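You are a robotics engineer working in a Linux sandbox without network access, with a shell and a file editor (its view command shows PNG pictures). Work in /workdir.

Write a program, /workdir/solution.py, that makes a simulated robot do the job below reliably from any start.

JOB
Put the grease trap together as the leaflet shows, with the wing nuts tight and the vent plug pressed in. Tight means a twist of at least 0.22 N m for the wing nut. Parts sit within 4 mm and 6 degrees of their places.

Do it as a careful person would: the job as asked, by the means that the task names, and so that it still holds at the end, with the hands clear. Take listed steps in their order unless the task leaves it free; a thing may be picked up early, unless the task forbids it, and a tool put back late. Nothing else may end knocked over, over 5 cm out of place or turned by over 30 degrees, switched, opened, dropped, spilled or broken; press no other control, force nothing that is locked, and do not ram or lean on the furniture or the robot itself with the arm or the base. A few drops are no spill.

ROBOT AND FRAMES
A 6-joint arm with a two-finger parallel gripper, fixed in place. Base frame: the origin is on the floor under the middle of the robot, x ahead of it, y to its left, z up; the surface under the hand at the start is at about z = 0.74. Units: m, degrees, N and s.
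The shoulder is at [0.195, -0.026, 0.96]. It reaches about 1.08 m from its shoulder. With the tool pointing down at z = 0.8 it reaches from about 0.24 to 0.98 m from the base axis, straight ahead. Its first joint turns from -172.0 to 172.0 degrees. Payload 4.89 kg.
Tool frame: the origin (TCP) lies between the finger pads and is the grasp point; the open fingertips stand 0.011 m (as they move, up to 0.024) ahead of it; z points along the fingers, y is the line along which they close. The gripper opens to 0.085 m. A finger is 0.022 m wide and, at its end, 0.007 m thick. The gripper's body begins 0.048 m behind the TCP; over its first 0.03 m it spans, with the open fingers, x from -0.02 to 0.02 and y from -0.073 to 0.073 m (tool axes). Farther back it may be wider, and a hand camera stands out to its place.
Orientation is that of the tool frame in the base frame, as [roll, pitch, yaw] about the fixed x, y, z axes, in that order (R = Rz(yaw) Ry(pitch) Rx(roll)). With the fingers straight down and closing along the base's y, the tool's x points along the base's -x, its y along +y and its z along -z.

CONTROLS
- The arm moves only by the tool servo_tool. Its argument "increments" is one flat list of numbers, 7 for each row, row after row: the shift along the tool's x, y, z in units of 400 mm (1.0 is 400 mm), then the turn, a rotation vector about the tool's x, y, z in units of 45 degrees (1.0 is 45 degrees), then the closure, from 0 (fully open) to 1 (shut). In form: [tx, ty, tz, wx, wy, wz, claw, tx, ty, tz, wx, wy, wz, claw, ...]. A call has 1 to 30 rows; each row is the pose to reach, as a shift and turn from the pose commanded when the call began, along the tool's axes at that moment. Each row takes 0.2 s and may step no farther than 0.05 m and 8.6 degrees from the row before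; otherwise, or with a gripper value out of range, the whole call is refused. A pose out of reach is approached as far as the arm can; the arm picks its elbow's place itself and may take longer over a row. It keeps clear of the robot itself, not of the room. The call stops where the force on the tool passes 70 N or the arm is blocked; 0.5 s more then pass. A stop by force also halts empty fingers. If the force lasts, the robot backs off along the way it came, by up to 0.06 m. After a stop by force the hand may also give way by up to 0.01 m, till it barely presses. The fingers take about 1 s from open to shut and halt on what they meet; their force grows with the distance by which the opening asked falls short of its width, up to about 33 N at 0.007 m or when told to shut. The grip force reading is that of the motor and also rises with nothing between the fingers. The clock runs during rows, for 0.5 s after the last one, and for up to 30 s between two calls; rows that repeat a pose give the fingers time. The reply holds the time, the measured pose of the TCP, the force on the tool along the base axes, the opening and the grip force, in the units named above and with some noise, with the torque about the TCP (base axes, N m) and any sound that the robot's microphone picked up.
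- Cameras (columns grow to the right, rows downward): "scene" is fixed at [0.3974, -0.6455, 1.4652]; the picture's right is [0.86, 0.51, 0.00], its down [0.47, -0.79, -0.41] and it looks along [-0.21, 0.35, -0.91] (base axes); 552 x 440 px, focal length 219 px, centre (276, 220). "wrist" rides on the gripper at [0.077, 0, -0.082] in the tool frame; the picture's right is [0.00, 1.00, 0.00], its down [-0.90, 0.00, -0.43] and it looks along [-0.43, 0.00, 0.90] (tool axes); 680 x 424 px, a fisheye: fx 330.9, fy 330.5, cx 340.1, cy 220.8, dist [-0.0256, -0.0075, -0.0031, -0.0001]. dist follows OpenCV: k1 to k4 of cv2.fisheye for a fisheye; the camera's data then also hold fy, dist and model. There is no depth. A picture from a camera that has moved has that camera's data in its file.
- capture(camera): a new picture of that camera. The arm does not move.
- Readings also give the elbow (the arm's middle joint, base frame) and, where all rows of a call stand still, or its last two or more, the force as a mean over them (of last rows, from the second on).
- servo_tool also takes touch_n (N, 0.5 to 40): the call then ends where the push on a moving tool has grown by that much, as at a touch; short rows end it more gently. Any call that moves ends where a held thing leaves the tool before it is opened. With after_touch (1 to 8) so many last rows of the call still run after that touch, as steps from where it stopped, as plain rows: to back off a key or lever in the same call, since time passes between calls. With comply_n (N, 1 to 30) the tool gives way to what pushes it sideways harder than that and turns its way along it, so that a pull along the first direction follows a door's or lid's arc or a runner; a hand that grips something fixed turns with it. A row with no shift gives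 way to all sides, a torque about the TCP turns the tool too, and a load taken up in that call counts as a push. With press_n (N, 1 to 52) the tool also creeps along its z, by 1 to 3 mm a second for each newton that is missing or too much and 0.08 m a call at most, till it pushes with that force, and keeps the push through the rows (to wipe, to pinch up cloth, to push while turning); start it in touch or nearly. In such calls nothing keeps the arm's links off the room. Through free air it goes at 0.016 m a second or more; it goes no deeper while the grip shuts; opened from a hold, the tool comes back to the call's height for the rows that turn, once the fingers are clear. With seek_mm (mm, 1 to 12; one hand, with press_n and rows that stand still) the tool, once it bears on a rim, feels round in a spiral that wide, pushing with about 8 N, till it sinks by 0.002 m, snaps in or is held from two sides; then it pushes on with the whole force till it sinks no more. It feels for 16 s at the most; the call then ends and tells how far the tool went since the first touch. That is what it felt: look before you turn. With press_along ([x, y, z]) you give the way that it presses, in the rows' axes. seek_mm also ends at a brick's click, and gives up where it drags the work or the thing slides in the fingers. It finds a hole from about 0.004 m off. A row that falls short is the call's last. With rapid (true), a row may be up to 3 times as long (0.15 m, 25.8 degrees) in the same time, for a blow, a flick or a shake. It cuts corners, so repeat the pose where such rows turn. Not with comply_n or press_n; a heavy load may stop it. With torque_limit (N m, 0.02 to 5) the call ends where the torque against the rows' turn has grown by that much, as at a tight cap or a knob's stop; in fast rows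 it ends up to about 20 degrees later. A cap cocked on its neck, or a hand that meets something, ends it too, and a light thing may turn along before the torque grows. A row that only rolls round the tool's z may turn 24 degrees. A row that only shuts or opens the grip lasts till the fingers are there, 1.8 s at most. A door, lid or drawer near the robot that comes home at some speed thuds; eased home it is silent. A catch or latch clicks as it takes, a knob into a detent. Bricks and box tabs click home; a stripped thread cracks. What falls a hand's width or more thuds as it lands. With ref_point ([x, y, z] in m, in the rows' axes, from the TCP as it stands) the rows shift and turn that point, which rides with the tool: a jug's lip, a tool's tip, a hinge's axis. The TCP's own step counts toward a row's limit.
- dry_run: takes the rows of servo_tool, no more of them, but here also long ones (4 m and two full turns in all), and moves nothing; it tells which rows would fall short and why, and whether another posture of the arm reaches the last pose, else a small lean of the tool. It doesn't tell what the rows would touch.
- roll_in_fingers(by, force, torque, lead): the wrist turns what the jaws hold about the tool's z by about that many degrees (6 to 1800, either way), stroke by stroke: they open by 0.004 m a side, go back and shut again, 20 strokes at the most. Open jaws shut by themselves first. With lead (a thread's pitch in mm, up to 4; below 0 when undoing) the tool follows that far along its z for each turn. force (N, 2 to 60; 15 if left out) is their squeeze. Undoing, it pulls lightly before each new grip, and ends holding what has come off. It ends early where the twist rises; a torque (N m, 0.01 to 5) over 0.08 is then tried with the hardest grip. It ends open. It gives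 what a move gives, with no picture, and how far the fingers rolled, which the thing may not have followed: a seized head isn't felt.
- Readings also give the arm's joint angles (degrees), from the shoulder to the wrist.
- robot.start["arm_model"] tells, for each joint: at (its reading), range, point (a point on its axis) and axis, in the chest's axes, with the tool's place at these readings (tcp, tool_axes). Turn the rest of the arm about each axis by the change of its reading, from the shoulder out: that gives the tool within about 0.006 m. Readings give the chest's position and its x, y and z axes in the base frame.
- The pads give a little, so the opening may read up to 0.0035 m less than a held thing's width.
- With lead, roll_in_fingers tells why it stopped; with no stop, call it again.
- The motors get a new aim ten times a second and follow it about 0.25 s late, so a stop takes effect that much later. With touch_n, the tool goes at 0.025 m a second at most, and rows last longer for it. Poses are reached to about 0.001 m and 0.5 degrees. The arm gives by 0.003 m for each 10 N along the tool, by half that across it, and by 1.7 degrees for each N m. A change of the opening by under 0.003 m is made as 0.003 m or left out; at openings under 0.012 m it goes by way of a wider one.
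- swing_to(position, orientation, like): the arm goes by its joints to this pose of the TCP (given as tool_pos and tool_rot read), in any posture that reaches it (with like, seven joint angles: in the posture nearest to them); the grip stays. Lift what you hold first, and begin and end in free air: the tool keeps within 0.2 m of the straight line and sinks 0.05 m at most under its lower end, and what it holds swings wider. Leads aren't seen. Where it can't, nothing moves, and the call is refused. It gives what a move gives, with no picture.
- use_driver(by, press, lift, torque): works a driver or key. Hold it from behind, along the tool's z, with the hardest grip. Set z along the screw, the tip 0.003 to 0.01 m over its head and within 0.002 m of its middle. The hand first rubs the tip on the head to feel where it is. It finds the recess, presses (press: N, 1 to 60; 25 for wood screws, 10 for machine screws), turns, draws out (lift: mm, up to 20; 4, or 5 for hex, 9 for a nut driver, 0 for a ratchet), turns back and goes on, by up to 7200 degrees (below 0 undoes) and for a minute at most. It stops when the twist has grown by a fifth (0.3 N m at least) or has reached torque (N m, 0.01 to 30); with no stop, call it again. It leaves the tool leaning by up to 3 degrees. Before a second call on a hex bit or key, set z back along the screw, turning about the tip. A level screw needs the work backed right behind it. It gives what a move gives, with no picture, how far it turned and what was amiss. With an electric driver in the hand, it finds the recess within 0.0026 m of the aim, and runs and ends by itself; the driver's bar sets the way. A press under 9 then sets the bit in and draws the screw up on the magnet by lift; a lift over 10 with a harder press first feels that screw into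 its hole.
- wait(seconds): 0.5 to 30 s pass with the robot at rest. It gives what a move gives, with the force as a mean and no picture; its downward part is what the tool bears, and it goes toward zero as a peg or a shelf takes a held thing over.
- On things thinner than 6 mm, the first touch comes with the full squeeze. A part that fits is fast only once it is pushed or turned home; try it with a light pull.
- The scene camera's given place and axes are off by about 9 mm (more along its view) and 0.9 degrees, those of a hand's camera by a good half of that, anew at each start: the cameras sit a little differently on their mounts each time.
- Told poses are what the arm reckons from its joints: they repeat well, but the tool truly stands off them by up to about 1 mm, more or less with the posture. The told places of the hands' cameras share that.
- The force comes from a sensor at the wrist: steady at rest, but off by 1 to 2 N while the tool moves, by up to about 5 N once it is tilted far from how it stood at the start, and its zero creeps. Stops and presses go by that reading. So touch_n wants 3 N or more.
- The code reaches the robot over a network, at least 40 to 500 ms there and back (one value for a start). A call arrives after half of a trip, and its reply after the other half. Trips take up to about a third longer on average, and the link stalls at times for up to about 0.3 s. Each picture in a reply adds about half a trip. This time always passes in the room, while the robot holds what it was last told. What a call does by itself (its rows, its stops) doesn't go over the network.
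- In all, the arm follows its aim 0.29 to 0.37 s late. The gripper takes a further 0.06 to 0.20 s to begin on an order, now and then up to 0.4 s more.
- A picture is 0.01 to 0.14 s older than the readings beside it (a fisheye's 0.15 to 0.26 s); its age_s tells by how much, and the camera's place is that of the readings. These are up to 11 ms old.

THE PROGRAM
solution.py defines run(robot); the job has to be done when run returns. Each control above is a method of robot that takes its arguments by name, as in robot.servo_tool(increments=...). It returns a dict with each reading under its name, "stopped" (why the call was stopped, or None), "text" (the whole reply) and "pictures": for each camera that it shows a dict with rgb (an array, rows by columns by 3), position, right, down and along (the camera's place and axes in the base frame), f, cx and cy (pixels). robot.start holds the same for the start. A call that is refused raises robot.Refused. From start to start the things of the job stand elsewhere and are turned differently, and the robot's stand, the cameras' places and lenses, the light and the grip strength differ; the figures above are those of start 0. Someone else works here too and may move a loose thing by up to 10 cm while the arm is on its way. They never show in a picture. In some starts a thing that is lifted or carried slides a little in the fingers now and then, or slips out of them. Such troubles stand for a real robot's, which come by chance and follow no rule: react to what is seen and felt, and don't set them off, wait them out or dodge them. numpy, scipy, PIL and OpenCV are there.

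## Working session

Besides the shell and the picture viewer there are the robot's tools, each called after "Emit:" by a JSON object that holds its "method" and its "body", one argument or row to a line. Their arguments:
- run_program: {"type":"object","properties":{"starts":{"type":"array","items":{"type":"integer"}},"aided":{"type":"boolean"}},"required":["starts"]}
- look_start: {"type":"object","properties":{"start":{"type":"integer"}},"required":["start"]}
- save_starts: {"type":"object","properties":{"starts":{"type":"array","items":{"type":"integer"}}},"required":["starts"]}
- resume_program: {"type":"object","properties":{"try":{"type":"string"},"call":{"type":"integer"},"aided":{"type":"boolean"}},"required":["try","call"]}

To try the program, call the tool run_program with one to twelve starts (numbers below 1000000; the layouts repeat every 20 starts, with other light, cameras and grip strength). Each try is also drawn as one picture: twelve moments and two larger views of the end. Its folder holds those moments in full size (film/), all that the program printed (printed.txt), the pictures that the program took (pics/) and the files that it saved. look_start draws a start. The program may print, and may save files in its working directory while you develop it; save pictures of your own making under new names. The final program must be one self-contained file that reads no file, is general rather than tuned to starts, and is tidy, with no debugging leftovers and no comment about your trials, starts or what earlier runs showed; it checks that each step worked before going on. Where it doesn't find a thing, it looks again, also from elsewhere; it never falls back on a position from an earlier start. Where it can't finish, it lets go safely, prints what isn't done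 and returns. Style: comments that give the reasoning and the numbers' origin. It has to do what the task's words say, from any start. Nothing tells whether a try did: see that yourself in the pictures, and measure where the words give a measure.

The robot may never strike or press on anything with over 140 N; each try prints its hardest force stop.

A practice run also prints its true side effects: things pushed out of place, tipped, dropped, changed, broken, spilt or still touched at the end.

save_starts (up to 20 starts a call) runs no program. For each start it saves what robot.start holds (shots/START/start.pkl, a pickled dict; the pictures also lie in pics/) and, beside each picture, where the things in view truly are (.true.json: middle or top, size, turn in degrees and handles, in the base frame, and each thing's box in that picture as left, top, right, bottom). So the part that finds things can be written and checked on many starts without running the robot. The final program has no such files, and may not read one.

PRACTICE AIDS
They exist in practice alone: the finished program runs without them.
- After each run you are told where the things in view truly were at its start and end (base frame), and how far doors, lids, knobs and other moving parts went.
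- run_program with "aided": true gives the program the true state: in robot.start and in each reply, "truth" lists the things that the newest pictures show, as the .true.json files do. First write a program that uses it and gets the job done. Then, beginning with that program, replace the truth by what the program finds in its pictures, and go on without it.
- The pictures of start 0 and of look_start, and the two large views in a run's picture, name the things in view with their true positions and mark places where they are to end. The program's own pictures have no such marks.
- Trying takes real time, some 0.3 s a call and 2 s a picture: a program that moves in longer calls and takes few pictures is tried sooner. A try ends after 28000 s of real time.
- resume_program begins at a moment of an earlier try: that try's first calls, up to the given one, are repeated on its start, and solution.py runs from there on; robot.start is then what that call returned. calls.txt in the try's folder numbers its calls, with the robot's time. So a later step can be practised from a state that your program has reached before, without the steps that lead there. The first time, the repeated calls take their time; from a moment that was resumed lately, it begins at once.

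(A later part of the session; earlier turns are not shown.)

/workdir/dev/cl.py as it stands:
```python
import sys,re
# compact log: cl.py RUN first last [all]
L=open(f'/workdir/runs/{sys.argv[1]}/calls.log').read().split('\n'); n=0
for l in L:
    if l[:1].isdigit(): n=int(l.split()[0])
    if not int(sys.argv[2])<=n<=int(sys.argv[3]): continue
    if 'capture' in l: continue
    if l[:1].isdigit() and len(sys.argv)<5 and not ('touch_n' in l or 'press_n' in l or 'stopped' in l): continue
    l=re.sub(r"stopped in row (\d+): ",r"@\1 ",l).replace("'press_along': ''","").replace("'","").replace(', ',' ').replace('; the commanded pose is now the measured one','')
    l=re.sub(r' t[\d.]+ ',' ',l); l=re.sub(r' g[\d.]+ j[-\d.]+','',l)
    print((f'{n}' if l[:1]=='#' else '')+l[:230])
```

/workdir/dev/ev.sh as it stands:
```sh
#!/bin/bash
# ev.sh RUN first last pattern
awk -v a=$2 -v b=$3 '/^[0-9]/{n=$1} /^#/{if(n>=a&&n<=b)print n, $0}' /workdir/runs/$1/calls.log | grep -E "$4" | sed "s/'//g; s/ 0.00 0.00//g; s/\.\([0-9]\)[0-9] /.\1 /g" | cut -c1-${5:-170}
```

```bash
cd /workdir/dev; cat p3_things.py p4_arm.py
```

```text
# ----------------------------------------------------------------------------------------------
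# The kit. Sizes are in mm, measured on the parts; each frame has z up and its origin on the top face.
# ----------------------------------------------------------------------------------------------

TABLE = 0.740
TRAY = TABLE + 4 * MM


class Thing:
    """solids: its convex pieces. marks: edges of its top side that show in brightness. paint: its
    colour, if its contour shows by that. period: the turn after which it looks the same (0: round).
    cues: the level outlines to search for, each with its channel."""

    def __init__(self, name, solids, marks=NO_EDGES, paint=None, period=360, cues=None):
        self.name, self.solids, self.marks, self.paint, self.period = name, solids, marks, paint, period
        self.cues = cues or [(marks, "grey")]
        self.corners = np.vstack(solids)
        self.height = -self.corners[:, 2].min()
        self.top = self.corners[:, 2].max()
        self.size = np.abs(self.corners[:, :2]).max()

    def outlines(self, view, pose):
        found = [(self.marks, "grey")] if len(self.marks.points) else []
        if self.paint:
            found.append((silhouette(view.camera.p, pose, self.solids, min(3 * MM, self.size / 10)), self.paint))
        return found


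class Part(Thing):
    """A thing that is put in. The fingers close along its y."""

    def handled(self, width, opening, grip_z, rim, slack=16, push=8, stand=None, leeway=(6, 6, 3, 0, 0, 6),
                doubt=0.6, falls=()):
        """width: what the fingers close on; opening: theirs around it; grip_z: the level of the grip.
        rim: the level, in the tank's frame, at which its foot meets the narrowest place. slack: how far
        from its seat it may seem to be when it is let go. push: the newtons that seat it. stand: its
        origin's height over a tray. leeway: how far off a guess of its pose may be (mm along, degrees
        about its axes). doubt: a fit with less support than this is not the part. falls: the tilts at
        which its shape lets it come to rest once it has tipped over."""
        self.width, self.opening, self.grip_z, self.rim, self.slack = np.array([width, opening, grip_z, rim, slack]) * MM
        self.level = TRAY + (self.height if stand is None else stand * MM)
        self.leeway = (*leeway[:5], leeway[5] if self.period else 0)
        self.push, self.doubt = push, doubt
        self.long = max(self.height, self.size) > 40 * MM
        self.inside, self.fallen = Pose(), [Fallen(self, tilt) for tilt in falls]
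        return self

    def grasp(self, pitch=0):
        """The tool's pose in the part's frame."""
        return pinch(UP * self.grip_z, self.width, 0, pitch)

    def tipping(self):
        """The tilt at which it falls over, for a centre of mass at 0.6 of its height."""
        foot = self.corners[self.corners[:, 2] == -self.height]
        return np.degrees(np.arctan2(foot[:, 1].max(), 0.6 * (self.height + self.top)))


class Fallen(Thing):
    """A part that has tipped over about its x, on a tray or on the table. inside is its pose in this upright frame."""

    def __init__(self, part, tilt):
        self.inside = Pose(R=turn(x=tilt)) * Pose(UP * (part.height - part.top) / 2)
        solids = [self.inside(solid) for solid in part.solids]
        self.step = min(3 * MM, part.size / 10)
        plan = silhouette(0.4 * UP, Pose(), solids, self.step)
        plan = Edges(plan.points * [1, 1, 0], unit(plan.along * [1, 1, 0]), -1 if part.paint else 0)
        super().__init__(part.name, solids, paint=part.paint, cues=[(plan, part.paint or "grey")])
        self.level, self.leeway, self.doubt = (TRAY + TABLE) / 2 + self.height, (6, 6, 3, 6, 0, 10), 0.6

    def outlines(self, view, pose):
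        contour = silhouette(view.camera.p, pose, self.solids, self.step)
        return [(contour, self.paint) if self.paint else (Edges(contour.points, contour.along, 0), "grey")]


class Held:
    """A part as the hand camera sees it between the fingers. It can only slide in the pads' plane,
    so of its contour only what runs across that plane is telling."""

    def __init__(self, part):
        self.part = part

    def outlines(self, view, pose):
        part = self.part
        if part is LID:      # its ends lie outside the picture
            return part.outlines(view, pose)
        contour = silhouette(view.camera.p, pose, part.solids, min(MM, part.width / 8))
        ends = contour.where(np.abs(contour.along[:, 1]) > 0.6)
        return [(ends, part.paint) if part.paint else (Edges(ends.points, ends.along, 0), "grey"), (part.marks, "grey")]


def baffle(colour):
    top_edge = line(np.array([-53.5, 0, 0]) * MM, np.array([53.5, 0, 0]) * MM, 0, 3 * MM)
    part = Part(colour + " baffle", [box((-53.5, 53.5), (-1.5, 1.5), (-95, 0))], NO_EDGES, colour, 180, [(top_edge, colour)])
    return part.handled(3, 20, -14, rim=0, leeway=(6, 6, 1, 2, 0, 6))


def tube(name, head, bore, head_height, shank, height, paint=None):
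    rings = circle(0, 0, 0, head, -1) + circle(0, 0, 0, bore, 1)
    cues = [(rings, "grey")] + ([(circle(0, 0, 0, head, -1), paint)] if paint else [])
    return Part(name, [drum(head, (-head_height, 0)), drum(shank, (-height, -head_height))], rings, paint, 0, cues)


def wing(side):
    outline = [(5, -9), (15.5, -5), (18, 6), (14, 10), (6, 0)]
    return np.array([(side * x, y, z) for x, z in outline for y in (-1.8, 1.8)]) * MM


def at(x, y, z, yaw=0):
    return upright(np.array([x, y, z]) * MM, yaw)


# The tank's origin is in the middle of the gasket's top, 113 mm over the table; x points to the outlet.
TANK_TOP = TABLE + 113 * MM
STUD_TOP, LID_TOP = 19, 3.5
STUDS = [(138, 48), (-138, -48), (138, -48), (-138, 48)]      # crosswise, so that the lid is drawn down evenly
GASKET = rectangle(131, 64, 0, 1)
WALLS = [box((-152, 152), (56 * s, 72 * s), (-113, 0)) for s in (1, -1)]
WALLS += [box((123 * s, 152 * s), (-72, 72), (-113, 0)) for s in (1, -1)]
WALLS += [box((x - 3, x + 3), (y - 3, y + 3), (0, STUD_TOP)) for x, y in STUDS]
TANK = Thing("tank", WALLS, GASKET, period=180, cues=[(GASKET + rectangle(148, 72, 0, 0, 8), "grey")])
# Only the cup's ring, which is off the middle, tells the empty tank's ends apart.
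CUP_RING = Thing("cup ring", WALLS, circle(36, 0, -33.5, 29.5, 0, 48) + circle(36, 0, -33.5, 25.5, 0, 48))

BAFFLES = BLUE, YELLOW, GREEN = baffle("blue"), baffle("yellow"), baffle("green")
BASKET = Part("strainer basket", [box((-28, 28), (-28, 28), (-90, 0))],
              rectangle(28, 28, 0, -1) + rectangle(26, 26, 0, 1), None, 90,
              [(rectangle(29, 29, 0, -1) + rectangle(25, 25, 0, 1), "grey")])
BASKET.handled(56, 70, -8, rim=-55, doubt=0.7)
CUP = tube("skimming cup", 27.5, 21.3, 20, 23.5, 65, "orange").handled(55, 70, -7, rim=-30, falls=[85])
INLET = tube("inlet pipe", 18, 10.6, 24, 13.5, 54).handled(35, 50, -10, rim=-30, doubt=0.7, falls=[90])
OUTLET = tube("outlet pipe", 18, 10.6, 24, 13.5, 84).handled(35, 50, -10, rim=-30, doubt=0.7, falls=[86])

# The lid's origin is in the middle of its plate; x points to the vent. It may lie aslant on its tray's rails.
VENT = Thing("vent", [drum(11.5, (0, 8))], circle(85, 0, 8, 7.1, 1, 24))
PLATE = rectangle(148, 72, 0, 0, 6)
LID = Part("lid", [box((-148, 148), (-72, 72), (-3, 0)), box((-43, 43), (-8, 8), (20, 31))],
           sum((circle(x, y, 0, 4.1, 1, 10) for x, y in STUDS), PLATE), None, 180, [(PLATE + rectangle(43, 8, 29, 1), "grey")])
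LID.handled(16, 35, 19, rim=STUD_TOP, slack=4, stand=9, leeway=(6, 6, 5, 4, 4, 4), doubt=0.4)

# A nut's origin is on top of its hub, with x along the wings, which rise 10 mm above it. Held by the
# hub, it stays in line with the tool, and once the hub slips the pads drive the wings.
NUT = Part("wing nut", [drum(6.5, (-11, 0), 16), wing(1), wing(-1)], circle(0, 0, 0, 3.3, 1, 14), "brass", 180,
           [(rectangle(18, 3, 0, -1, 2) + circle(0, 0, 0, 6.5, -1, 16), "brass")])
NUT.handled(13, 30, 0, rim=STUD_TOP, slack=3.5, stand=10, leeway=(5, 5, 3, 0, 0, 15), doubt=0.46, falls=[90, 117, 140])
PITCH, THREAD = 1 * MM, 7 * MM      # the thread's lead, and the nut's way on it down to the lid
WINGS = 46 * MM                     # the opening at which the fingers swing past the wings
PLUG = Part("vent plug", [drum(12, (-14, 0)), drum(6.5, (-24, -14))], NO_EDGES, "red", 0, [(circle(0, 0, 0, 12, -1), "red")])
PLUG.handled(24, 44, -2, rim=STUD_TOP, slack=3, push=28, stand=26, falls=[60, 90])      # push fits take 24 N at most

# The leaflet's steps 2 to 8, with each part's seat in the tank's frame. Within a step the nearer
# part on the tray comes first. A nut's seat is where it rests on the start of the thread.
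STEPS = [(YELLOW, at(-3, 0, -8.5, 90)), (GREEN, at(75, 0, -8.5, 90)), (BLUE, at(-75, 0, -8.5, 90)),
         (BASKET, at(-39, 0, -13.5)), (CUP, at(36, 0, -13)), (OUTLET, at(102, 0, -9.5)), (INLET, at(-102, 0, -9.5)),
         (LID, at(0, 0, LID_TOP)), *[(NUT, at(x, y, 21)) for x, y in STUDS], (PLUG, at(85, 0, 26))]


# ----------------------------------------------------------------------------------------------
# Moving
# ----------------------------------------------------------------------------------------------

TOUCH = 5      # newtons; the sensor is off by up to 2 while the tool moves


class Trouble(Exception):
    """A step didn't work."""


class Missing(Trouble):
    """A thing isn't to be seen anywhere."""


class Astray(Trouble):
    """A part that was let go doesn't sit right. pose is where it is, if that is known."""

    def __init__(self, why, pose):
        super().__init__(why)
        self.pose = pose


def spread(mm, degrees):
    """The covariance of a pose's shift and turn."""
    return np.diag(np.r_[np.broadcast_to(mm, 3) * MM, np.radians([degrees] * 3)] ** 2)


class Arm:
    """Moves the tool to poses in the base frame and keeps the latest readings."""

    def __init__(self, robot):
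        self.robot, self.mount = robot, np.zeros(6)
        self.note(robot.start)
        self.lens = self.pose.inverse() * View(robot.start["pictures"]["wrist"]).told
        # Rows count from the commanded pose. That isn't told, so it is estimated; doubt is its covariance.
        self.aim, self.doubt = self.pose, spread(0.5, 0.2)
        self.claw = float(np.clip(1 - self.opening / FULL_OPENING, 0, 1))

    def note(self, reply):
        self.reply = reply
        self.pose = Pose(reply["tool_pos"], turn(*reply["tool_rot"]))
        self.opening = reply["gripper_width"]
        self.force, self.twist = np.array(reply.get("mean force", reply["ft_force"])), reply["moment"][2]

    def send(self, poses, claws=None, **options):
        """Runs through the poses, 30 rows a call. Returns why it stopped early, or None."""
        claws = claws or [self.claw] * len(poses)
        for first in range(0, len(poses), 30):
            start, rows = self.aim, []
            for pose, self.claw in zip(poses[first:first + 30], claws[first:]):
                step = start.inverse() * pose
                rows += [*step.p / 0.4, *np.degrees(spin_of(step.R)) / 45, self.claw]
            self.note(self.robot.servo_tool(increments=[float(v) for v in rows], **options))
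            stopped = self.reply["stopped"]
            if "seek_mm" in options or (stopped and "row's line" not in self.reply["text"]):
                # The command is reset to where the tool was at the stop, which it may have left since.
                self.aim, self.doubt = self.pose, spread(3, 3)
            elif stopped or "press_n" in options:
                self.aim, self.doubt = pose.at_height(self.pose.p[2]), self.doubt + spread((0.5, 0.5, 3), 0)
            else:
                self.aim = pose
            lever = np.eye(6)      # an error in the turn becomes one in place as the tool travels
            lever[:3, 3:] = np.cross(np.eye(3), self.aim.p - start.p).T
            self.doubt = lever @ self.doubt @ lever.T
            if stopped:
                return stopped
        if not options and len(poses) > 1 and poses[-1] is poses[-2]:
            self.learn()
        return None

    def learn(self):
        """A Kalman step: at rest the tool stands within about 0.6 mm and 0.3 degrees of the command."""
        gain = self.doubt @ np.linalg.inv(self.doubt + spread(0.6, 0.3))
        fix = gain @ np.r_[self.pose.p - self.aim.p, spin_of(self.pose.R @ self.aim.R.T)]
        self.aim = Pose(self.aim.p + fix[:3], spin(fix[3:]) @ self.aim.R)
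        self.doubt = self.doubt - gain @ self.doubt

    def path(self, goals, step=0.04, start=None):
        """Rows along straight lines through the goals, with a half step at both ends of each leg."""
        start = start or self.aim
        poses = [start]
        for goal in goals:
            shift, rotation = goal.p - start.p, spin_of(goal.R @ start.R.T)
            count = int(np.ceil(max(np.linalg.norm(shift) / step, np.degrees(np.linalg.norm(rotation)) / 8) - 1e-6))
            shares = np.r_[(np.arange(count) + 0.5) / count, 1] if count > 1 else [1] * count
            for share in shares:
                pose = within_reach(Pose(start.p + share * shift, spin(share * rotation) @ start.R))
                if np.linalg.norm(pose.p - poses[-1].p) > 0.049:
                    poses.append(Pose((pose.p + poses[-1].p) / 2, pose.R))
                poses.append(pose)
            start = goal
        return poses[1:] or poses

    def run(self, poses, claws=None):
        """Through free air, where any stop is a trouble."""
        stopped = self.send(poses, claws)
        if stopped:
            raise Trouble(f"the arm was stopped: {stopped}")

    def move(self, *goals, step=0.04):
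        poses = self.path(goals, step)
        self.run(poses + poses[-1:] * 2)

    def travel(self, goal, height, opening=None):
        """Up to the height, across and down to the goal. The hand turns in the sense that doesn't take
        the last joint past its stop, and the fingers move to the opening only up there, in free air."""
        start = self.aim
        (_, heading, angle), (_, end_heading, end_angle) = posture(start), posture(goal)
        yaw, end_yaw = hand_yaw(start.R), hand_yaw(goal.R)
        sweep = angle - end_angle + wrap(end_heading - heading)
        sweep += wrap(end_yaw - yaw - sweep)
        lean, end_lean = turn(z=-yaw) @ start.R, turn(z=-end_yaw) @ goal.R
        a, b = start.at_height(max(start.p[2], height)), goal.at_height(max(goal.p[2], height))
        legs = int(abs(sweep) // 120) + 1
        way = [Pose(a.p + s * (b.p - a.p), turn(z=yaw + s * sweep) @ spin(s * spin_of(end_lean @ lean.T)) @ lean)
               for s in np.arange(1, legs + 1) / legs]
        over = self.path([a, *way])
        down = self.path([goal], start=over[-1])
        claw = self.claw if opening is None else 1 - opening / FULL_OPENING
        self.run(over + over[-1:] + down + down[-1:] * 2, [self.claw] * len(over) + [claw] * (len(down) + 3))

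    def lower(self, to, step=3 * MM):
        """Straight down to a height; says whether it ended early, at a touch. The stop comes 0.3 s
        late and the arm gives 0.3 mm a newton, so at 3 mm a row the force peaks near 20 N."""
        return self.send(self.path([self.aim.at_height(to)], step), touch_n=TOUCH) is not None

    def press(self, force, rows=8, **options):
        self.send([self.aim] * rows, press_n=force, press_along=[float(v) for v in -UP @ self.aim.R], **options)

    def grip(self, opening):
        self.send([self.aim] * 2, [1 - opening / FULL_OPENING] * 2)

    def settle(self, goal, point=(0, 0, 0)):
        """Goes to the goal and trims the command till a point that rides with the tool is where the
        goal puts it. The joints stick a little, so misses under 0.6 mm can't be trimmed away."""
        self.move(goal)
        for _ in range(2):
            miss, twist = goal(point) - self.pose(point), spin_of(goal.R @ self.pose.R.T)
            askew = np.linalg.norm(twist) > np.radians(0.5)
            if np.linalg.norm(miss[:2]) < 0.6 * MM and not askew:
                break
            R = spin(0.6 * twist * askew) @ self.aim.R
            self.move(Pose(self.aim(point) + 0.7 * miss - R @ point, R))

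    def look(self, camera="wrist"):
        return self.view(self.robot.capture(camera=camera), camera)

    def view(self, reply, camera):
        picture = reply["pictures"][camera]
        if camera != "wrist":
            return View(picture)
        self.pose = View(picture).told * self.lens.inverse()      # the tool may have crept since its last reading
        return View(picture, self.mount, self.pose, self.opening)
```

```bash
cd /workdir/dev; cat p5_find.py dbg.py
```

```text
# ----------------------------------------------------------------------------------------------
# Finding things
# ----------------------------------------------------------------------------------------------

ROUGH, FINE = (8, 5, 3, 2), (4, 3, 2)      # search widths in pixels, round by round
CLEAR = 0.93                               # at this height the empty hand passes over the finished trap
MOVED = 0.13                               # how far around its last place a thing is looked for first


def apart(a, b):
    return np.linalg.norm(a.p[:2] - b.p[:2])


def best_of(fits):
    return max(fits, key=lambda fit: fit.support, default=None)


def facing(views, pose, mark, lead=0.45):
    """The pose or its half turn, whichever shows the mark with that much more support; None if neither does."""
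    poses = pose, pose.turned(180)
    a, b = (fit_edges(views, mark, p, (1.5, 1.5, 1.5, 0, 0, 0), (3, 2)).support for p in poses)
    _say('facing', mark.name, round(a, 2), round(b, 2))  #DBG
    return poses[int(b > a)] if abs(a - b) > lead else None


def matches(views, shapes, middle, span, most=4):
    """The poses within span of middle in which the views show a part in one of its shapes, best first."""
    fits = [(fit_edges(views, shape, pose, shape.leeway, FINE), shape) for shape in shapes
            for pose in candidates(views, shape, np.r_[middle[:2], shape.level], span, most)]
    _say('matches', shapes[0].name, [(_ps(f.pose * s.inside), round(f.support, 2), f.count) for f, s in fits if f.support > 0.4])  #DBG
    found = []
    for fit, shape in sorted(fits, key=lambda pair: -pair[0].support):
        pose = fit.pose * shape.inside
        if fit.support > shape.doubt and fit.count > 20 and all(apart(pose, other) > 20 * MM for other in found):
            found.append(pose)
    return found


def baffle_in_hand(view, part, guess):
    """A held baffle shows edge-on, as a strip down the picture. The strip begins at the near bottom corner,
    which tells the swing. Unless a finger hides it, it ends at the far top corner, which tells the slide."""
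    corners = np.array([(-53.5, 0, -95), (53.5, 0, 0), (-53.5, 0, 0)]) * MM
    columns, rows = view.project(view.tool(guess(corners))).astype(int).T
    band = view.channel(part.paint)[:, columns.min() - 30:columns.max() + 31]
    strip = band[:, 22:-22].max(1) - np.median(band, 1)
    middle = rows[2] + 40      # on the top edge, ahead of the fingers
    shown = strip > 0.22 * np.median(strip[middle - 20:middle + 20])
    first = middle - np.argmin(shown[middle::-1])
    last = np.flatnonzero(shown[:rows[1] + 12]).max(initial=0)
    slope, ends = np.gradient(strip), []
    for row, sign in (first, 1), (last, -1):
        near = np.arange(max(row - 4, 0), min(row + 5, len(strip)))
        ends.append(np.average(near, weights=np.maximum(sign * slope[near], 1e-6) ** 2))
    seen = np.array([abs(first - rows[0]) < 45, rows[1] - last < 35])

    def moved(x):
        return guess * Pose([0, 0, -x[0] * MM], turn(y=x[1]))

    def misses(x):
        return np.r_[(view.project(view.tool(moved(x)(corners[:2])))[:, 1] - ends) * seen, 0.1 * x[0], 0.02 * x[1]]

    return moved(least_squares(misses, [0.0, 0.0]).x)


def gasket_in(view, middle, span):
    """The tank as a single view of an uncorrected camera shows it, which leaves its height in doubt."""
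    return best_of(fit_edges([view], TANK, pose, (10, 10, 15, 0, 0, 3), ROUGH) for rise in (-18, -9, 0, 9, 18)
                   for pose in candidates([view], TANK, np.r_[middle[:2], TANK_TOP + rise * MM], span, 1))


class Bench:
    """Knows where the tank and the loose parts are, and looks for them."""

    def __init__(self, arm):
        self.arm = arm
        self.tank = None
        self.landmark = TANK, Pose()      # what the tank is followed by, and where that is in its frame
        self.fitted = []                  # (part, seat) of what is in the tank
        self.places = {}                  # part: where loose ones were last seen
        self.spare = None                 # a spot on which a part may be set down

    def look_at(self, target, distance, yaw, pitch):
        self.arm.travel(viewpoint(target, distance, yaw, pitch), CLEAR, FULL_OPENING)
        return self.arm.look()

    def heading(self):
        return np.degrees(np.arctan2(*(self.tank.p - SHOULDER)[1::-1]))

    def outward(self, yaw):
        """The yaw or its opposite, whichever keeps the hand camera on the robot's side."""
        return self.heading() + wrap(yaw - self.heading(), 180)

    def from_above(self):
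        return viewpoint(self.tank.p + turn(z=self.heading()) @ [0.06, 0, 0], 0.36, self.heading(), -15)

    def look_over(self, ahead, left, across):
        """A view of the bench at a place relative to the tank. The fingers hide the picture's far part,
        so the camera aims 80 mm beyond the middle of what it is to show."""
        yaw = self.heading() + across
        middle = self.tank.p + turn(z=self.heading()) @ [ahead, left, -0.07]
        return self.look_at(middle + turn(z=yaw) @ [0.08, 0, 0], 0.42, yaw, -5)

    def find_tank(self):
        """Looks in the latest pictures, then all round from higher up, and confirms each sighting from
        above. The hand only turns on the spot for that, since nothing is known yet about the walls."""
        arm = self.arm
        views = [arm.view(arm.robot.start, camera) for camera in ("scene", "wrist")]
        for angle in (0, 80, 160, -80, -160, None):
            fit = best_of(fit for view in views for pose in candidates([view], TANK, np.array([0.4, 0, TANK_TOP]), 0.8, 2)
                          if (fit := fit_edges([view], TANK, pose, (10, 10, 15, 0, 0, 3), (3, 2, 2))).count > 140)
            _say('tank?', fit and (_ps(fit.pose), round(fit.support, 2), fit.count))  #DBG
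            if fit and fit.support > 0.87:
                self.tank = fit.pose.at_height(TANK_TOP)
                arm.travel(self.from_above(), CLEAR, FULL_OPENING)
                view = arm.look()
                fit = gasket_in(view, self.tank.p, MOVED)
                _say('tank above', fit and (_ps(fit.pose), round(fit.support, 2), fit.count))  #DBG
                if fit and fit.support > 0.75:
                    self.tank = fit.pose.at_height(TANK_TOP)
                    return view
            if angle is not None:
                high = Pose([*arm.aim.p[:2], 1.15], hand_rotation(posture(arm.aim)[1] - angle, 10))
                arm.travel(high, 1.15, FULL_OPENING)
                views = [arm.look("scene"), arm.look()]
        raise Trouble("the tank wasn't found")

    def survey(self):
        """Takes an overview and corrects the hand camera's mount on the tank: views from opposite
        sides, near and far, only agree on the gasket's place once the mount is right."""
        mount = self.arm.mount
        for _ in range(3):
            mount[:] = 0
            views = [self.find_tank(), self.look_over(0.03, 0.3, 0), self.look_over(0.03, 0.3, 90)]
            yaw = self.outward(self.tank.yaw) + 90
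            near = [self.look_at(self.tank.p, 0.2, yaw + half, -22) for half in (0, 180)]
            views += near + [self.look_over(0.03, -0.3, -90), self.look_over(0.03, -0.3, 0)]
            a, b = (gasket_in(view, self.tank.p, MOVED) for view in near)
            if not (a and b):
                continue
            # The mount's error shifts the two opposite views oppositely, so their mean is a good first guess.
            tank = a.pose.shifted((b.pose.p - a.pose.p) / 2).at_height(TANK_TOP)
            mount[:3] = (tank.p - a.pose.p) @ near[0].camera.R
            for seen in near, views:
                fit = fit_edges(seen, TANK, tank, (10, 10, 0.1, 0, 0, 3), (8, 6, 4, 3, 2), calibrate=True)
                tank = fit.pose.at_height(TANK_TOP)
            _say('tank', _ps(fit.pose), round(fit.support, 2), fit.count, list(mount.round(5)))  #DBG
            self.tank = facing(near, tank, CUP_RING, 0.12)
            if fit.support > 0.9 and self.tank:
                return self.note_places(views)
        raise Trouble("the tank couldn't be measured")

    def note_places(self, views):
        parts = [part for part, _ in STEPS]
        for part in dict(STEPS):
            poses = matches(views, [part], self.tank.p, 0.62, 12 if part is NUT else 4)
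            self.places[part] = [pose for pose in poses if not self.over_tank(pose.p)][:parts.count(part)]
        # The basket goes in early and leaves a level spot on its tray, with room all round.
        self.spare = self.place_of(BASKET).at_height(TRAY).p

    def follow_tank(self, view, overview):
        """Brings the tank's pose up to date; says whether the view left no doubt. From near by, a tank
        that was pushed along its length still fits its long edges and one that wasn't may seem to fit
        elsewhere, so only an overview may tell a new place."""
        thing, offset = self.landmark
        expected = self.tank * offset
        fit = fit_edges([view], thing, expected, (2, 2, 0, 0, 0, 0.5), FINE)
        other = best_of(fit_edges([view], thing, pose, (6, 6, 0, 0, 0, 3), FINE)
                        for pose in candidates([view], thing, expected.p, MOVED, 2))
        _say('follow', overview, _ps(expected.inverse() * fit.pose), round(fit.support, 2), fit.count, other and (_ps(expected.inverse() * other.pose), round(other.support, 2), other.count))  #DBG
        if other and other.count > 50 and other.support > max(fit.support + 0.08, 0.7) and apart(other.pose, fit.pose) > 2 * MM:
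            if not overview:
                return False
            fit = other
        elif fit.count < 40 or fit.support < 0.5:
            return False
        elif overview and apart(fit.pose, expected) < 3 * MM:      # less than a view from so far can be off
            return True
        pose = upright(fit.pose.p, expected.yaw + wrap(fit.pose.yaw - expected.yaw, 180))
        self.tank = pose * offset.inverse()
        return True

    def over_tank(self, point, margin=0.0):
        return gap(point[None], self.tank, TANK.corners + UP) < margin

    def look_for(self, place, distance, yaw):
        """A slanting view of a loose part. Its sight line passes the level of the tank's rim 50 mm
        to the side; if the rim is there, the camera looks straight down instead."""
        hidden = self.over_tank(place.p - turn(z=yaw) @ [0.05, 0, 0], 0.02)
        return self.look_at(place.p, distance, yaw, -25 * hidden)

    def loose(self, views, part, middle, span):
        """Where such a part stands or lies outside the tank, best match first."""
        return [pose for pose in matches(views, [part, *part.fallen], middle, span) if not self.over_tank(pose.p)]

    def sight(self, views, part, place):
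        """Looks for the part that was at the place, and notes where it is now. None if it doesn't show."""
        self.forget(part, place)
        found = self.loose(views, part, place.p, MOVED)
        if part is LID:
            found = [pose for pose in (facing(views, pose, VENT) for pose in found) if pose]
        if not found:
            return None
        place = min(found, key=lambda pose: apart(pose, place)) if part is NUT else found[0]
        self.forget(part, place)
        self.places[part].insert(0, place)
        return place

    def place_of(self, part):
        """Where such a part was last seen. If nowhere, the bench is searched side by side, each from two directions."""
        for ahead, left in (0.03, 0.3), (0.03, -0.3), (-0.15, 0.12), (-0.15, -0.12), (0.1, 0):
            if not self.places[part]:
                views = [self.look_over(ahead, left, across) for across in (0, np.copysign(90, left))]
                self.places[part] = self.loose(views, part, self.tank.p + turn(z=self.heading()) @ [ahead, left, 0], 0.3)[:1]
        if not self.places[part]:
            raise Missing(f"no {part.name} was found")
        return self.places[part][0]

    def forget(self, part, pose):
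        self.places[part] = [place for place in self.places[part] if apart(place, pose) > 20 * MM]

    def obstacles(self, near, but=None):
        """The tank and the parts within 0.2 m of near, as (pose, corners), less what is at the place but."""
        things = [(part, self.tank * seat) for part, seat in self.fitted]
        things += [(part, pose) for part, poses in self.places.items() for pose in poses
                   if but is None or apart(pose, but) > 12 * MM]
        things = [(TANK, self.tank)] + [(part, pose) for part, pose in things if gap(near[None], pose, part.corners) < 0.2]
        return [(pose, solid) for thing, pose in things for solid in thing.solids]


import pickle as _pickle, time as _time
class _Spy:
    def __init__(s, robot):
        s.r = robot; s.start = robot.start; s.Refused = robot.Refused; s.n = 0; s.f = open('log.pkl', 'wb'); s.t = open('calls.log', 'w')
        _pickle.dump(('start', {}, robot.start), s.f); s.truth = robot.start.get('truth'); s.t0 = _time.time()
    def __getattr__(s, name):
        def call(**kw):
            try: d = getattr(s.r, name)(**kw)
            except s.Refused as e:
                s.t.write(f'REFUSED {name} {kw} {e}\n'); s.t.flush(); raise
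            s.n += 1
            if d.get('truth'): s.truth = d['truth']
            _pickle.dump((name, kw, d), s.f); s.f.flush()
            opts = {k: (v if k != 'press_along' else '') for k, v in kw.items() if k != 'increments'}
            skip = ('clock', 'tool_pos', 'tool_rot', 'ft_force', 'moment', 'gripper_width', 'gripper_force', 'joint angles', 'elbow', 'chest', 'joints allow', 'taken', 'mean force')
            extra = [l.replace('the force on the tool changed by as much as was asked; the commanded pose now lies on the row\'s line, as far along as the tool got', 'TOUCH') for l in d['text'].split('\n') if not l.startswith(skip)]
            if 'tool_pos' in d:
                s.t.write(f"{s.n} t{d['clock']} r{len(kw.get('increments', []))//7} {opts or ''} p{d['tool_pos']} {d['tool_rot']} F{d.get('mean force', d['ft_force'])} M{d['moment'][2]} w{d['gripper_width']} g{d['gripper_force']} j{d['joint angles'][-1]} {' | '.join(extra)}\n")
            else: s.t.write(f"{s.n} {name} {opts['camera'] if name == 'capture' else ''} real{_time.time() - s.t0:.0f} {' | '.join(extra)}\n")
            s.t.flush()
            return d
        return call
def _say(*a):
    _spy.t.write('# ' + ' '.join(str(x) for x in a).replace('np.float64', '').replace('np.float32', '') + '\n'); _spy.t.flush()
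def _ps(P): return '[%.1f %.1f %.1f | %.2f %.2f %.2f]' % (*(P.p * 1000), *Rotation.from_matrix(P.R).as_euler('xyz', degrees=True))
def _truth(part, pose):
    ts = [t for t in _spy.truth or [] if part.name in t['name']]
    if ts:
        c = pose([0, 0, (part.top - part.height) / 2])
        t = min(ts, key=lambda t: np.linalg.norm(t['centre'] - c))
        _say('   truth-est', ((t['centre'] - c) @ pose.R * 1000).round(0), 'yaw %.0f' % wrap(t['yaw'] - pose.yaw, 90) if part.period else '', 'tilt', t['tilt'], 'est tilt %.0f' % pose.tilt)
_run = run
def run(robot):
    global _spy
    _spy = _Spy(robot)
    _run(_spy)
```

```bash
cd /workdir/dev; ./ev.sh 016_start53 20 80 . 220; python cl.py 016_start53 30 78 | cut -c1-200
```

```text
22 # gripped [0.0 0.0 -0.4 | 0.0 -0.0 0.00] 0.0
25 # slide [0.0 0.0 0.3 | 0.0 -0.0 0.00]
25 # follow False [0.3 0.4 0.0 | -0.08] 0.9 192 ([0.3 0.4 0.0 | 179.91], (0.97), 192)
31 # down 0 [-0.2 -0.7 7.0 | 0.1 -0.0 0.18]
34 # feel yellow baffle 0.5
34 # plan green baffle cost 5.7 tilt 0 j6 46
36 # matches green baffle [([442.7 -634.2 838.8 | -0.1 0.0 64.46], (0.71), 138)]
36 # plan green baffle cost 5.7 tilt 0 j6 46
38 # near [442.7 -634.2 838.8 | -0.1 0.0 64.46] [442.8 -634.3 838.3 | 0.2 -0.0 -115.52] 0 0 1.0 138
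42 # gripped [-0.0 0.0 -0.5 | 0.0 0.3 0.00] 0.0
45 # slide [-0.0 0.0 0.1 | 0.0 0.0 0.00]
45 # follow False [-0.2 -0.2 0.0 | 0.09] 0.9 191 ([-0.2 -0.2 0.0 | -179.91], (0.98), 191)
50 # down 0 [-0.0 -0.3 40.5 | -0.2 0.0 -0.10]
50 # TROUBLE the green baffle didnt go into its place
51 # plan green baffle cost 6.6 tilt 0 j6 90
53 # matches green baffle [([674.9 -483.6 839.2 | -2.7 -0.0 42.25], (0.78), 138)]
55 # matches green baffle []
59 # matches green baffle []
63 # matches green baffle [([684.9 -475.0 839.1 | -0.8 -0.0 41.86], (0.54), 138)]
67 # matches green baffle [([679.3 -484.7 839.3 | -3.2 -0.0 42.04], (0.43), 229)]
71 # matches green baffle [([676.7 -486.6 839.4 | -1.2 -0.0 42.01], (0.45), 260)]
75 # matches green baffle [([673.5 -483.0 840.5 | -2.7 -0.0 42.32], (0.48), 276)]
77 # END []
30 r30 {touch_n: 5} p[0.6214 -0.4252 0.8676] [179.9 0.1 42.3] F[-0.1 0.8 0.4] M0.02 w0.0027 
31 r13 {touch_n: 5} p[0.621 -0.4254 0.855] [179.9 0.1 42.3] F[-0.1 1.1 -0.4] M-0.02 w0.0027 @6 TOUCH
31# down 0 [-0.2 -0.7 7.0 | 0.10 -0.09 0.18]
34 r12 {touch_n: 5} p[0.6224 -0.4254 0.8692] [179.8 0.1 42.3] F[-0.1 0.7 1.5] M0.0 w0.0 @11 TOUCH
34# feel yellow baffle 0.5
34# plan green baffle cost 5.7 tilt 0 j6 46
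36# matches green baffle [([442.7 -634.2 838.8 | -0.11 0.00 64.46] (0.71) 138)]
36# plan green baffle cost 5.7 tilt 0 j6 46
38# near [442.7 -634.2 838.8 | -0.11 0.00 64.46] [442.8 -634.3 838.3 | 0.20 -0.00 -115.52] 0 0 1.0 138
40 r14 {touch_n: 5} p[0.4428 -0.6347 0.8411] [-180.0 -0.2 64.5] F[0.2 0.6 0.6] M0.0 w0.0204 
42# gripped [-0.0 0.0 -0.5 | 0.00 0.33 0.00] 0.0
45# slide [-0.0 0.0 0.1 | 0.00 0.01 0.00]
45# follow False [-0.2 -0.2 0.0 | 0.00 0.00 0.09] 0.98 191 ([-0.2 -0.2 0.0 | 0.00 0.00 -179.91] (0.98) 191)
47 r4 {touch_n: 5} p[0.6735 -0.4839 0.9553] [-179.9 -0.2 42.1] F[-0.4 0.8 0.0] M0.0 w0.0027 
50 r30 {touch_n: 5} p[0.6729 -0.4839 0.8881] [-179.8 -0.2 42.1] F[-0.2 0.3 0.2] M0.01 w0.0 @24 the held thing left the tool
50# down 0 [-0.0 -0.3 40.5 | -0.20 0.01 -0.10]
50# TROUBLE the green baffle didnt go into its place
51# plan green baffle cost 6.6 tilt 0 j6 90
53# matches green baffle [([674.9 -483.6 839.2 | -2.71 -0.03 42.25] (0.78) 138)]
55# matches green baffle []
59# matches green baffle []
63# matches green baffle [([684.9 -475.0 839.1 | -0.83 -0.01 41.86] (0.54) 138)]
67# matches green baffle [([679.3 -484.7 839.3 | -3.27 -0.04 42.04] (0.43) 229)]
71# matches green baffle [([676.7 -486.6 839.4 | -1.23 -0.01 42.01] (0.45) 260)]
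75# matches green baffle [([673.5 -483.0 840.5 | -2.75 -0.03 42.32] (0.48) 276)]
77# END []
```

```bash
cd /workdir/dev; grep -n "TROUBLE" /workdir/runs/016_start51/calls.log; ./ev.sh 016_start51 280 500 "TROUBLE|aside|tight|bound|gripped|down|sought|matches|near" 240 | tail -50; cat /workdir/runs/016_start51/printed.txt; grep -c "" /workdir/runs/016_start51/calls.log
```

```text
304:# TROUBLE the arm was stopped: stopped in row 11: the held thing left the tool; the commanded pose is now the measured one
514:# TROUBLE the fingers met something on the way down to the wing nut
528:# TROUBLE the fingers met something on the way down to the wing nut
555:# TROUBLE the fingers met something on the way down to the wing nut
582:# TROUBLE the fingers met something on the way down to the wing nut
597:# TROUBLE the fingers met something on the way down to the wing nut
291 # tight 0.460 idle -0.010
294 # matches wing nut [([188.7 384.6 752.4 | 71.30], (0.81), 70), ([191.3 384.8 748.5 | 95.5 -0.0 71.76], (0.48), 58), ([191.4 384.5 747.4 | 125.8 0.3 73.74], (0.72), 58), ([190.2 386.0 750.7 | 136.5 0.0 72.12], (0.82), 56)]
296 # matches wing nut [([189.1 384.8 752.5 | 73.06], (0.8), 148), ([192.1 384.2 746.2 | 126.8 -0.7 72.97], (0.5), 117), ([191.5 385.8 748.2 | 138.5 -0.0 71.28], (0.51), 114)]
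298 # near [189.1 384.8 752.5 | 73.06] [188.7 384.6 752.7 | 72.67] 0 0 0.7 78
302 # gripped [-0.0 -0.4 0.4 | -0.0 0.0 -0.00] 0.67
310 # down 0 [-0.2 -0.2 1.5 | 0.1 -0.1 -0.29]
328 # bound 2186 stopped in row 20: the torque grew by the amount asked; the commanded pose is now the measured one
339 # tight 0.440 idle 0.000
344 # matches wing nut [([414.1 596.4 752.5 | 129.18], (0.51), 89), ([422.1 599.4 746.4 | 93.5 -0.2 164.94], (0.85), 73), ([422.3 599.2 746.0 | 111.7 0.2 162.87], (0.89), 71), ([421.5 599.8 748.3 | 133.0 0.3 163.04], (0.63), 68)]
346 # matches wing nut [([495.2 616.9 754.1 | 128.51], (0.42), 71), ([487.5 638.6 753.7 | 90.83], (0.53), 75), ([419.9 600.8 748.0 | 88.3 0.1 157.35], (0.6), 62), ([496.3 622.5 748.2 | 89.3 0.0 113.83], (0.4), 62), ([485.3 503.0 748.3 | 87.
348 # matches wing nut [([420.5 600.4 745.7 | 84.0 0.1 160.58], (0.67), 121), ([420.7 600.2 746.5 | 108.2 -0.1 162.25], (0.7), 121), ([420.6 600.7 747.3 | 128.4 0.4 161.95], (0.6), 116)]
348 # aside cost 177.5 [420.7 600.2 746.5 | 108.2 -0.1 162.25] [423.1 607.7 766.5 | 180.0 30.0 72.25] [0.0 0.0 0.0 | -180.0 -60.0 90.00] tilt after 18
352 # TROUBLE the fingers met something on the way down to the wing nut
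355 # matches wing nut [([488.6 638.7 753.4 | 89.69], (0.45), 75), ([496.4 616.9 754.1 | 129.54], (0.41), 71), ([420.6 600.2 748.2 | 86.8 0.2 160.60], (0.61), 62), ([419.8 600.5 747.3 | 113.6 -0.0 157.37], (0.53), 62), ([495.6 618.8 748.2 |
357 # matches wing nut [([421.7 594.3 752.9 | 29.77], (0.44), 155), ([420.6 600.1 745.8 | 83.1 0.2 161.59], (0.7), 121), ([420.4 600.1 746.8 | 107.4 0.2 160.95], (0.71), 121), ([419.4 601.0 748.4 | 129.4 0.0 157.85], (0.5), 116)]
357 # aside cost 189.7 [420.4 600.1 746.8 | 107.4 0.2 160.95] [423.8 609.7 766.3 | -180.0 -40.0 -109.05] [0.0 0.0 0.0 | 180.0 40.0 180.00] tilt after 27
361 # TROUBLE the fingers met something on the way down to the wing nut
364 # matches wing nut [([488.8 637.9 753.7 | 90.66], (0.51), 71), ([496.2 616.2 754.0 | 128.98], (0.48), 71), ([420.6 600.4 748.0 | 86.8 0.1 161.47], (0.55), 62), ([486.9 641.5 748.5 | 90.8 -0.0 -96.86], (0.41), 61), ([508.6 612.6 748.1 | 
366 # matches wing nut []
370 # matches wing nut [([413.9 596.4 752.5 | 129.00], (0.52), 89), ([426.9 596.3 753.2 | 14.82], (0.42), 69), ([421.8 599.3 745.7 | 91.6 -0.0 161.34], (0.88), 74), ([432.3 590.3 748.3 | 87.8 -0.1 -25.12], (0.51), 57), ([422.1 599.2 746.4 |
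372 # matches wing nut [([495.4 617.6 754.0 | 128.03], (0.58), 71), ([488.1 638.8 753.6 | 89.42], (0.53), 75), ([421.4 600.6 748.3 | 86.8 0.2 165.23], (0.65), 62), ([496.2 622.5 748.5 | 89.3 0.0 109.33], (0.42), 62), ([421.0 600.6 747.5 | 1
374 # matches wing nut [([421.0 600.3 746.0 | 83.4 0.3 163.37], (0.75), 122), ([421.2 600.2 746.6 | 108.0 -0.0 164.09], (0.71), 121), ([420.8 600.9 747.7 | 130.2 0.4 162.52], (0.54), 116), ([405.4 599.9 748.0 | 138.2 -0.0 -17.18], (0.41), 1
374 # aside cost 193.6 [421.0 600.3 746.0 | 83.4 0.3 163.37] [423.3 607.9 766.1 | -180.0 -30.0 -106.63] [0.0 0.0 0.0 | 180.0 40.0 180.00] tilt after 13
378 # TROUBLE the fingers met something on the way down to the wing nut
381 # matches wing nut [([488.0 638.7 753.6 | 89.00], (0.53), 75), ([495.4 616.6 754.1 | 127.46], (0.51), 71), ([418.8 601.2 748.4 | 87.5 0.0 153.73], (0.55), 62), ([420.8 600.3 747.4 | 113.3 0.1 162.77], (0.58), 62), ([488.0 640.6 748.4 | 
383 # matches wing nut [([420.5 600.5 748.6 | 88.0 0.1 160.15], (0.44), 123)]
387 # matches wing nut [([414.0 596.4 752.4 | 129.28], (0.49), 89), ([426.8 596.4 753.2 | 15.41], (0.42), 69), ([422.0 599.3 746.0 | 92.8 -0.1 163.78], (0.86), 73), ([432.3 590.8 748.2 | 89.1 -0.0 -23.19], (0.48), 56), ([422.2 599.4 745.9 |
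389 # matches wing nut [([487.4 638.6 753.6 | 90.28], (0.53), 75), ([494.7 617.1 753.8 | 128.30], (0.56), 71), ([421.0 600.9 748.3 | 87.3 0.1 163.93], (0.68), 62), ([496.1 621.8 748.8 | 86.8 -0.1 114.85], (0.45), 62), ([420.7 601.3 747.8 | 
391 # matches wing nut [([420.3 600.5 746.2 | 83.4 0.1 160.39], (0.7), 121), ([420.7 600.2 746.5 | 107.0 -0.2 162.40], (0.7), 121), ([420.6 601.1 748.1 | 131.1 0.3 162.56], (0.53), 116)]
391 # aside cost 208.1 [420.3 600.5 746.2 | 83.4 0.1 160.39] [423.0 608.0 766.1 | 180.0 30.0 70.39] [0.0 0.0 0.0 | -180.0 -40.0 -90.00] tilt after 13
395 # TROUBLE the fingers met something on the way down to the wing nut
398 # matches wing nut [([496.3 616.5 754.1 | 130.33], (0.54), 71), ([488.3 638.1 753.7 | 89.28], (0.55), 75), ([416.0 597.1 753.6 | 118.43], (0.52), 82), ([419.0 600.9 748.3 | 88.4 0.0 152.93], (0.47), 62), ([509.3 611.5 748.2 | 87.4 0.0 1
400 # matches wing nut [([420.9 599.9 745.4 | 83.0 0.2 161.89], (0.69), 121), ([420.7 599.8 746.5 | 107.3 0.3 161.25], (0.69), 121), ([421.0 600.2 747.0 | 129.5 0.4 162.74], (0.56), 116)]
400 # aside cost 241.0 [420.7 599.8 746.5 | 107.3 0.3 161.25] [423.3 607.3 766.4 | 180.0 30.0 71.25] [0.0 0.0 0.0 | -180.0 -60.0 90.00] tilt after 17
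404 # TROUBLE the fingers met something on the way down to the wing nut
Stopped, as the fingers met something on the way down to the wing nut. Not done: wing nut, vent plug.
601
```

```bash
cd /workdir/dev; for r in /workdir/runs/016_*; do echo $(basename $r); grep -E "TROUBLE|left the tool" $r/calls.log | cut -c1-200; done
```

```text
016_start41
016_start44
# TROUBLE the fingers met something on the way down to the wing nut
# TROUBLE the fingers met something on the way down to the wing nut
016_start45
016_start46
016_start48
016_start49
016_start51
190 t496.7 r15  p[0.4474, 0.6166, 0.9335] [179.8, 0.0, -33.6] F[0.1, 0.7, 0.2] M-0.01 w0.0 g29.9 j-99.2 heard: thud | stopped in row 11: the held thing left the tool; the commanded pose is now the mea
# TROUBLE the arm was stopped: stopped in row 11: the held thing left the tool; the commanded pose is now the measured one
# TROUBLE the fingers met something on the way down to the wing nut
# TROUBLE the fingers met something on the way down to the wing nut
# TROUBLE the fingers met something on the way down to the wing nut
# TROUBLE the fingers met something on the way down to the wing nut
# TROUBLE the fingers met something on the way down to the wing nut
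016_start53
50 t138.2 r30 {'touch_n': 5} p[0.6729, -0.4839, 0.8881] [-179.8, -0.2, 42.1] F[-0.2, 0.3, 0.2] M0.01 w0.0 g25.9 j89.6 stopped in row 24: the held thing left the tool; the commanded pose is now the mea
# TROUBLE the green baffle didn't go into its place
016_start54
016_start56
016_start58
016_start59
```

```bash
cd /workdir/dev; python cl.py 016_start51 180 200 a| cut -c1-260; python cl.py 016_start51 344 362 a | cut -c1-200; cat lg.py
```

```text
180# matches wing nut [([273.1 599.3 752.4 | 0.00 0.00 134.63] (0.76) 70) ([316.4 642.0 752.4 | 0.00 0.00 136.18] (0.78) 72) ([358.2 683.9 753.7 | 0.00 0.00 136.24] (0.81) 72) ([361.1 687.5 748.6 | 97.89 0.07 135.07] (0.84) 58) ([317
181 r17  p[0.2998 0.5751 0.9063] [179.7 0.0 -44.2] F[0.27 0.76 0.23] M0.0 w0.0853 
182# matches wing nut [([271.8 597.9 756.2 | 0.00 0.00 135.53] (0.79) 143) ([314.4 640.3 756.0 | 0.00 0.00 133.78] (0.73) 146) ([356.9 682.7 755.5 | 0.00 0.00 133.38] (0.78) 145) ([361.5 687.5 748.0 | 94.55 -0.18 133.32] (0.57) 117) 
182# plan wing nut cost 4.2 tilt 0 j6 -77
182# plan wing nut cost 4.2 tilt 0 j6 -77
183 r10  p[0.2718 0.598 0.8052] [179.8 0.0 -44.3] F[0.5 0.96 0.66] M-0.01 w0.03 
184# near [271.8 597.9 756.2 | 0.00 0.00 135.53] [271.8 597.6 756.5 | 0.00 0.00 135.35] 0 0 0.71 73
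185 r3  p[0.2719 0.5981 0.8054] [179.8 0.0 -44.8] F[0.45 1.04 0.81] M0.0 w0.03 
186 r12 {touch_n: 5} p[0.2717 0.5979 0.7739] [179.8 0.0 -44.8] F[-0.3 0.6 1.0] M0.0 w0.03 
187 r2  p[0.2717 0.5979 0.7739] [179.8 0.0 -44.8] F[-0.02 0.59 0.78] M-0.01 w0.0132 
188#   in hand 0.72 36
188# gripped [-0.0 -0.6 -0.2 | -0.00 0.00 -0.00] 0.72
189 r7  p[0.2717 0.5977 0.7941] [179.8 0.0 -44.8] F[-0.15 0.7 -0.44] M-0.02 w0.0132 
190 r15  p[0.4474 0.6166 0.9335] [179.8 0.0 -33.6] F[0.1 0.7 0.2] M-0.01 w0.0 heard: thud | @11 the held thing left the tool
190# TROUBLE the arm was stopped: @11 the held thing left the tool
191 r1  p[0.4471 0.6166 0.9335] [179.9 -0.1 -33.6] F[-0.17 0.75 0.26] M-0.01 w0.0 
191# plan wing nut cost 17.8 tilt 0 j6 81
192 r17  p[0.4628 0.6412 0.9631] [179.9 -25.1 -123.6] F[0.28 0.69 -1.07] M-0.02 w0.0848 
193# matches wing nut [([355.2 683.7 753.6 | 0.00 0.00 135.53] (0.85) 74) ([481.6 527.2 754.1 | 0.00 0.00 72.96] (0.42) 77) ([396.2 613.4 748.8 | 91.09 -0.02 -28.30] (0.44) 62) ([412.8 607.7 748.2 | 116.42 -0.05 112.82] (0.45) 62) ([
193# plan wing nut cost 7.6 tilt 0 j6 101
193# plan wing nut cost 7.6 tilt 0 j6 101
194 r22  p[0.3557 0.6836 0.8026] [179.9 0.1 135.7] F[0.54 0.98 0.34] M0.02 w0.0304 
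195# near [355.2 683.7 753.6 | 0.00 0.00 135.53] [356.0 683.0 756.3 | 0.00 0.00 -44.73] 0 0 0.78 78
196 r3  p[0.3564 0.6826 0.8026] [179.9 0.1 135.2] F[-0.09 0.71 0.36] M0.0 w0.0304 
197 r11 {touch_n: 5} p[0.3563 0.6828 0.7738] [180.0 0.1 135.2] F[-0.2 1.0 0.7] M0.0 w0.0304 
198 r2  p[0.3563 0.6828 0.7738] [180.0 0.1 135.2] F[-0.08 0.81 0.66] M0.0 w0.0132 
199#   in hand 0.75 36
199# gripped [-0.0 -0.4 0.5 | 0.00 0.00 -0.00] 0.75
200 r7  p[0.3562 0.6829 0.7935] [180.0 0.1 135.2] F[0.27 1.2 -0.28] M-0.02 w0.0132 
344# matches wing nut [([414.1 596.4 752.5 | 0.00 0.00 129.18] (0.51) 89) ([422.1 599.4 746.4 | 93.53 -0.23 164.94] (0.85) 73) ([422.3 599.2 746.0 | 111.74 0.24 162.87] (0.89) 71) ([421.5 599.8 748.3 
344# plan wing nut cost 77.9 tilt 30 j6 -107
345 r14  p[0.4319 0.6305 0.9635] [-180.0 -25.0 -107.3] F[-0.11 0.15 -0.04] M-0.01 w0.0848 
346# matches wing nut [([495.2 616.9 754.1 | 0.00 0.00 128.51] (0.42) 71) ([487.5 638.6 753.7 | 0.00 0.00 90.83] (0.53) 75) ([419.9 600.8 748.0 | 88.32 0.10 157.35] (0.6) 62) ([496.3 622.5 748.2 | 89.
347 r17  p[0.3811 0.613 0.9128] [180.0 0.0 162.7] F[-0.13 0.58 1.07] M-0.01 w0.0848 
348# matches wing nut [([420.5 600.4 745.7 | 84.00 0.16 160.58] (0.67) 121) ([420.7 600.2 746.5 | 108.20 -0.19 162.25] (0.7) 121) ([420.6 600.7 747.3 | 128.40 0.45 161.95] (0.6) 116)]
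348# aside cost 177.5 [420.7 600.2 746.5 | 108.20 -0.19 162.25] [423.1 607.7 766.5 | 180.00 30.00 72.25] [0.0 0.0 0.0 | -180.00 -60.00 90.00] tilt after 18
349 r21  p[0.4231 0.6077 0.9998] [179.8 29.8 72.0] F[0.11 0.34 0.01] M0.0 w0.0519 
350 r3  p[0.4231 0.6077 0.9997] [179.8 29.8 72.0] F[0.08 0.37 -0.02] M-0.01 w0.0519 
351 r30 {touch_n: 5} p[0.4231 0.6078 0.9116] [179.8 29.8 72.0] F[0.0 0.0 0.1] M0.0 w0.0519 
352 r30 {touch_n: 5} p[0.4235 0.608 0.8796] [179.7 29.8 72.0] F[0.0 0.4 0.8] M-0.02 w0.0519 @13 TOUCH
352# TROUBLE the fingers met something on the way down to the wing nut
353 r7  p[0.4233 0.6076 0.9294] [179.8 29.8 72.0] F[0.4 0.6 -0.6] M-0.04 w0.0519 
353# plan wing nut cost 71.2 tilt 30 j6 -106
354 r30  p[0.4305 0.6314 0.9629] [179.8 -24.8 -108.0] F[0.47 -0.06 -0.45] M-0.04 w0.0848 
355# matches wing nut [([488.6 638.7 753.4 | 0.00 0.00 89.69] (0.45) 75) ([496.4 616.9 754.1 | 0.00 0.00 129.54] (0.41) 71) ([420.6 600.2 748.2 | 86.87 0.28 160.60] (0.61) 62) ([419.8 600.5 747.3 | 11
356 r17  p[0.3815 0.6132 0.9132] [179.8 -0.1 162.4] F[-0.28 0.34 0.78] M0.0 w0.0848 
357# matches wing nut [([421.7 594.3 752.9 | 0.00 0.00 29.77] (0.44) 155) ([420.6 600.1 745.8 | 83.12 0.24 161.59] (0.7) 121) ([420.4 600.1 746.8 | 107.43 0.28 160.95] (0.71) 121) ([419.4 601.0 748.4 
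357# aside cost 189.7 [420.4 600.1 746.8 | 107.43 0.28 160.95] [423.8 609.7 766.3 | -180.00 -40.00 -109.05] [0.0 0.0 0.0 | 180.00 40.00 180.00] tilt after 27
358 r21  p[0.4088 0.5907 1.0003] [179.9 -40.3 -109.1] F[0.38 0.73 -0.77] M-0.02 w0.0519 
359 r3  p[0.4088 0.5907 1.0003] [179.9 -40.3 -109.1] F[0.38 0.8 -0.8] M-0.02 w0.0519 
360 r30 {touch_n: 5} p[0.4088 0.5904 0.9113] [179.9 -40.3 -109.1] F[0.3 0.4 -0.4] M-0.03 w0.0519 
361 r30 {touch_n: 5} p[0.4086 0.5903 0.8795] [-180.0 -40.3 -109.2] F[0.3 1.0 0.7] M0.02 w0.0519 @13 TOUCH
361# TROUBLE the fingers met something on the way down to the wing nut
362 r7  p[0.4087 0.5905 0.9296] [179.9 -40.1 -109.2] F[0.3 0.6 -1.5] M-0.02 w0.0519 
362# plan wing nut cost 69.0 tilt 30 j6 -104
import pickle,glob,sys
sys.path.insert(0,'/workdir'); sys.path.insert(0,'/workdir/dev')
def readlog(run):
    d=sorted(glob.glob(f"/workdir/runs/{run}*"))[0] if not str(run).startswith('/') else run
    out=[]
    with open(d+'/log.pkl','rb') as f:
        while True:
            try: out.append(pickle.load(f))
            except EOFError: return out
def logview(S,log,n,mount):
    k=n
    while 'tool_pos' not in log[k][2]: k-=1
    r=log[k][2]
    return S.View(log[n][2]['pictures']['wrist'],mount,S.Pose(r['tool_pos'],S.turn(*r['tool_rot'])),r['gripper_width'])
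if __name__=='__main__':
    import cv2
    from show import mosaic
    log=readlog(sys.argv[1]); cols=int(sys.argv[2]); sc=float(sys.argv[3]); ims=[]
    for n in map(int,sys.argv[4:]):
        im=list(log[n][2]['pictures'].values())[-1]['rgb'][:,:,::-1].copy(); im=cv2.resize(im,None,fx=sc,fy=sc,interpolation=cv2.INTER_CUBIC if sc>1 else cv2.INTER_AREA)
        cv2.putText(im,str(n),(5,20),0,0.7,(0,255,255),2); ims.append(im)
    cv2.imwrite('/workdir/v/a.png',mosaic(ims,cols))
```

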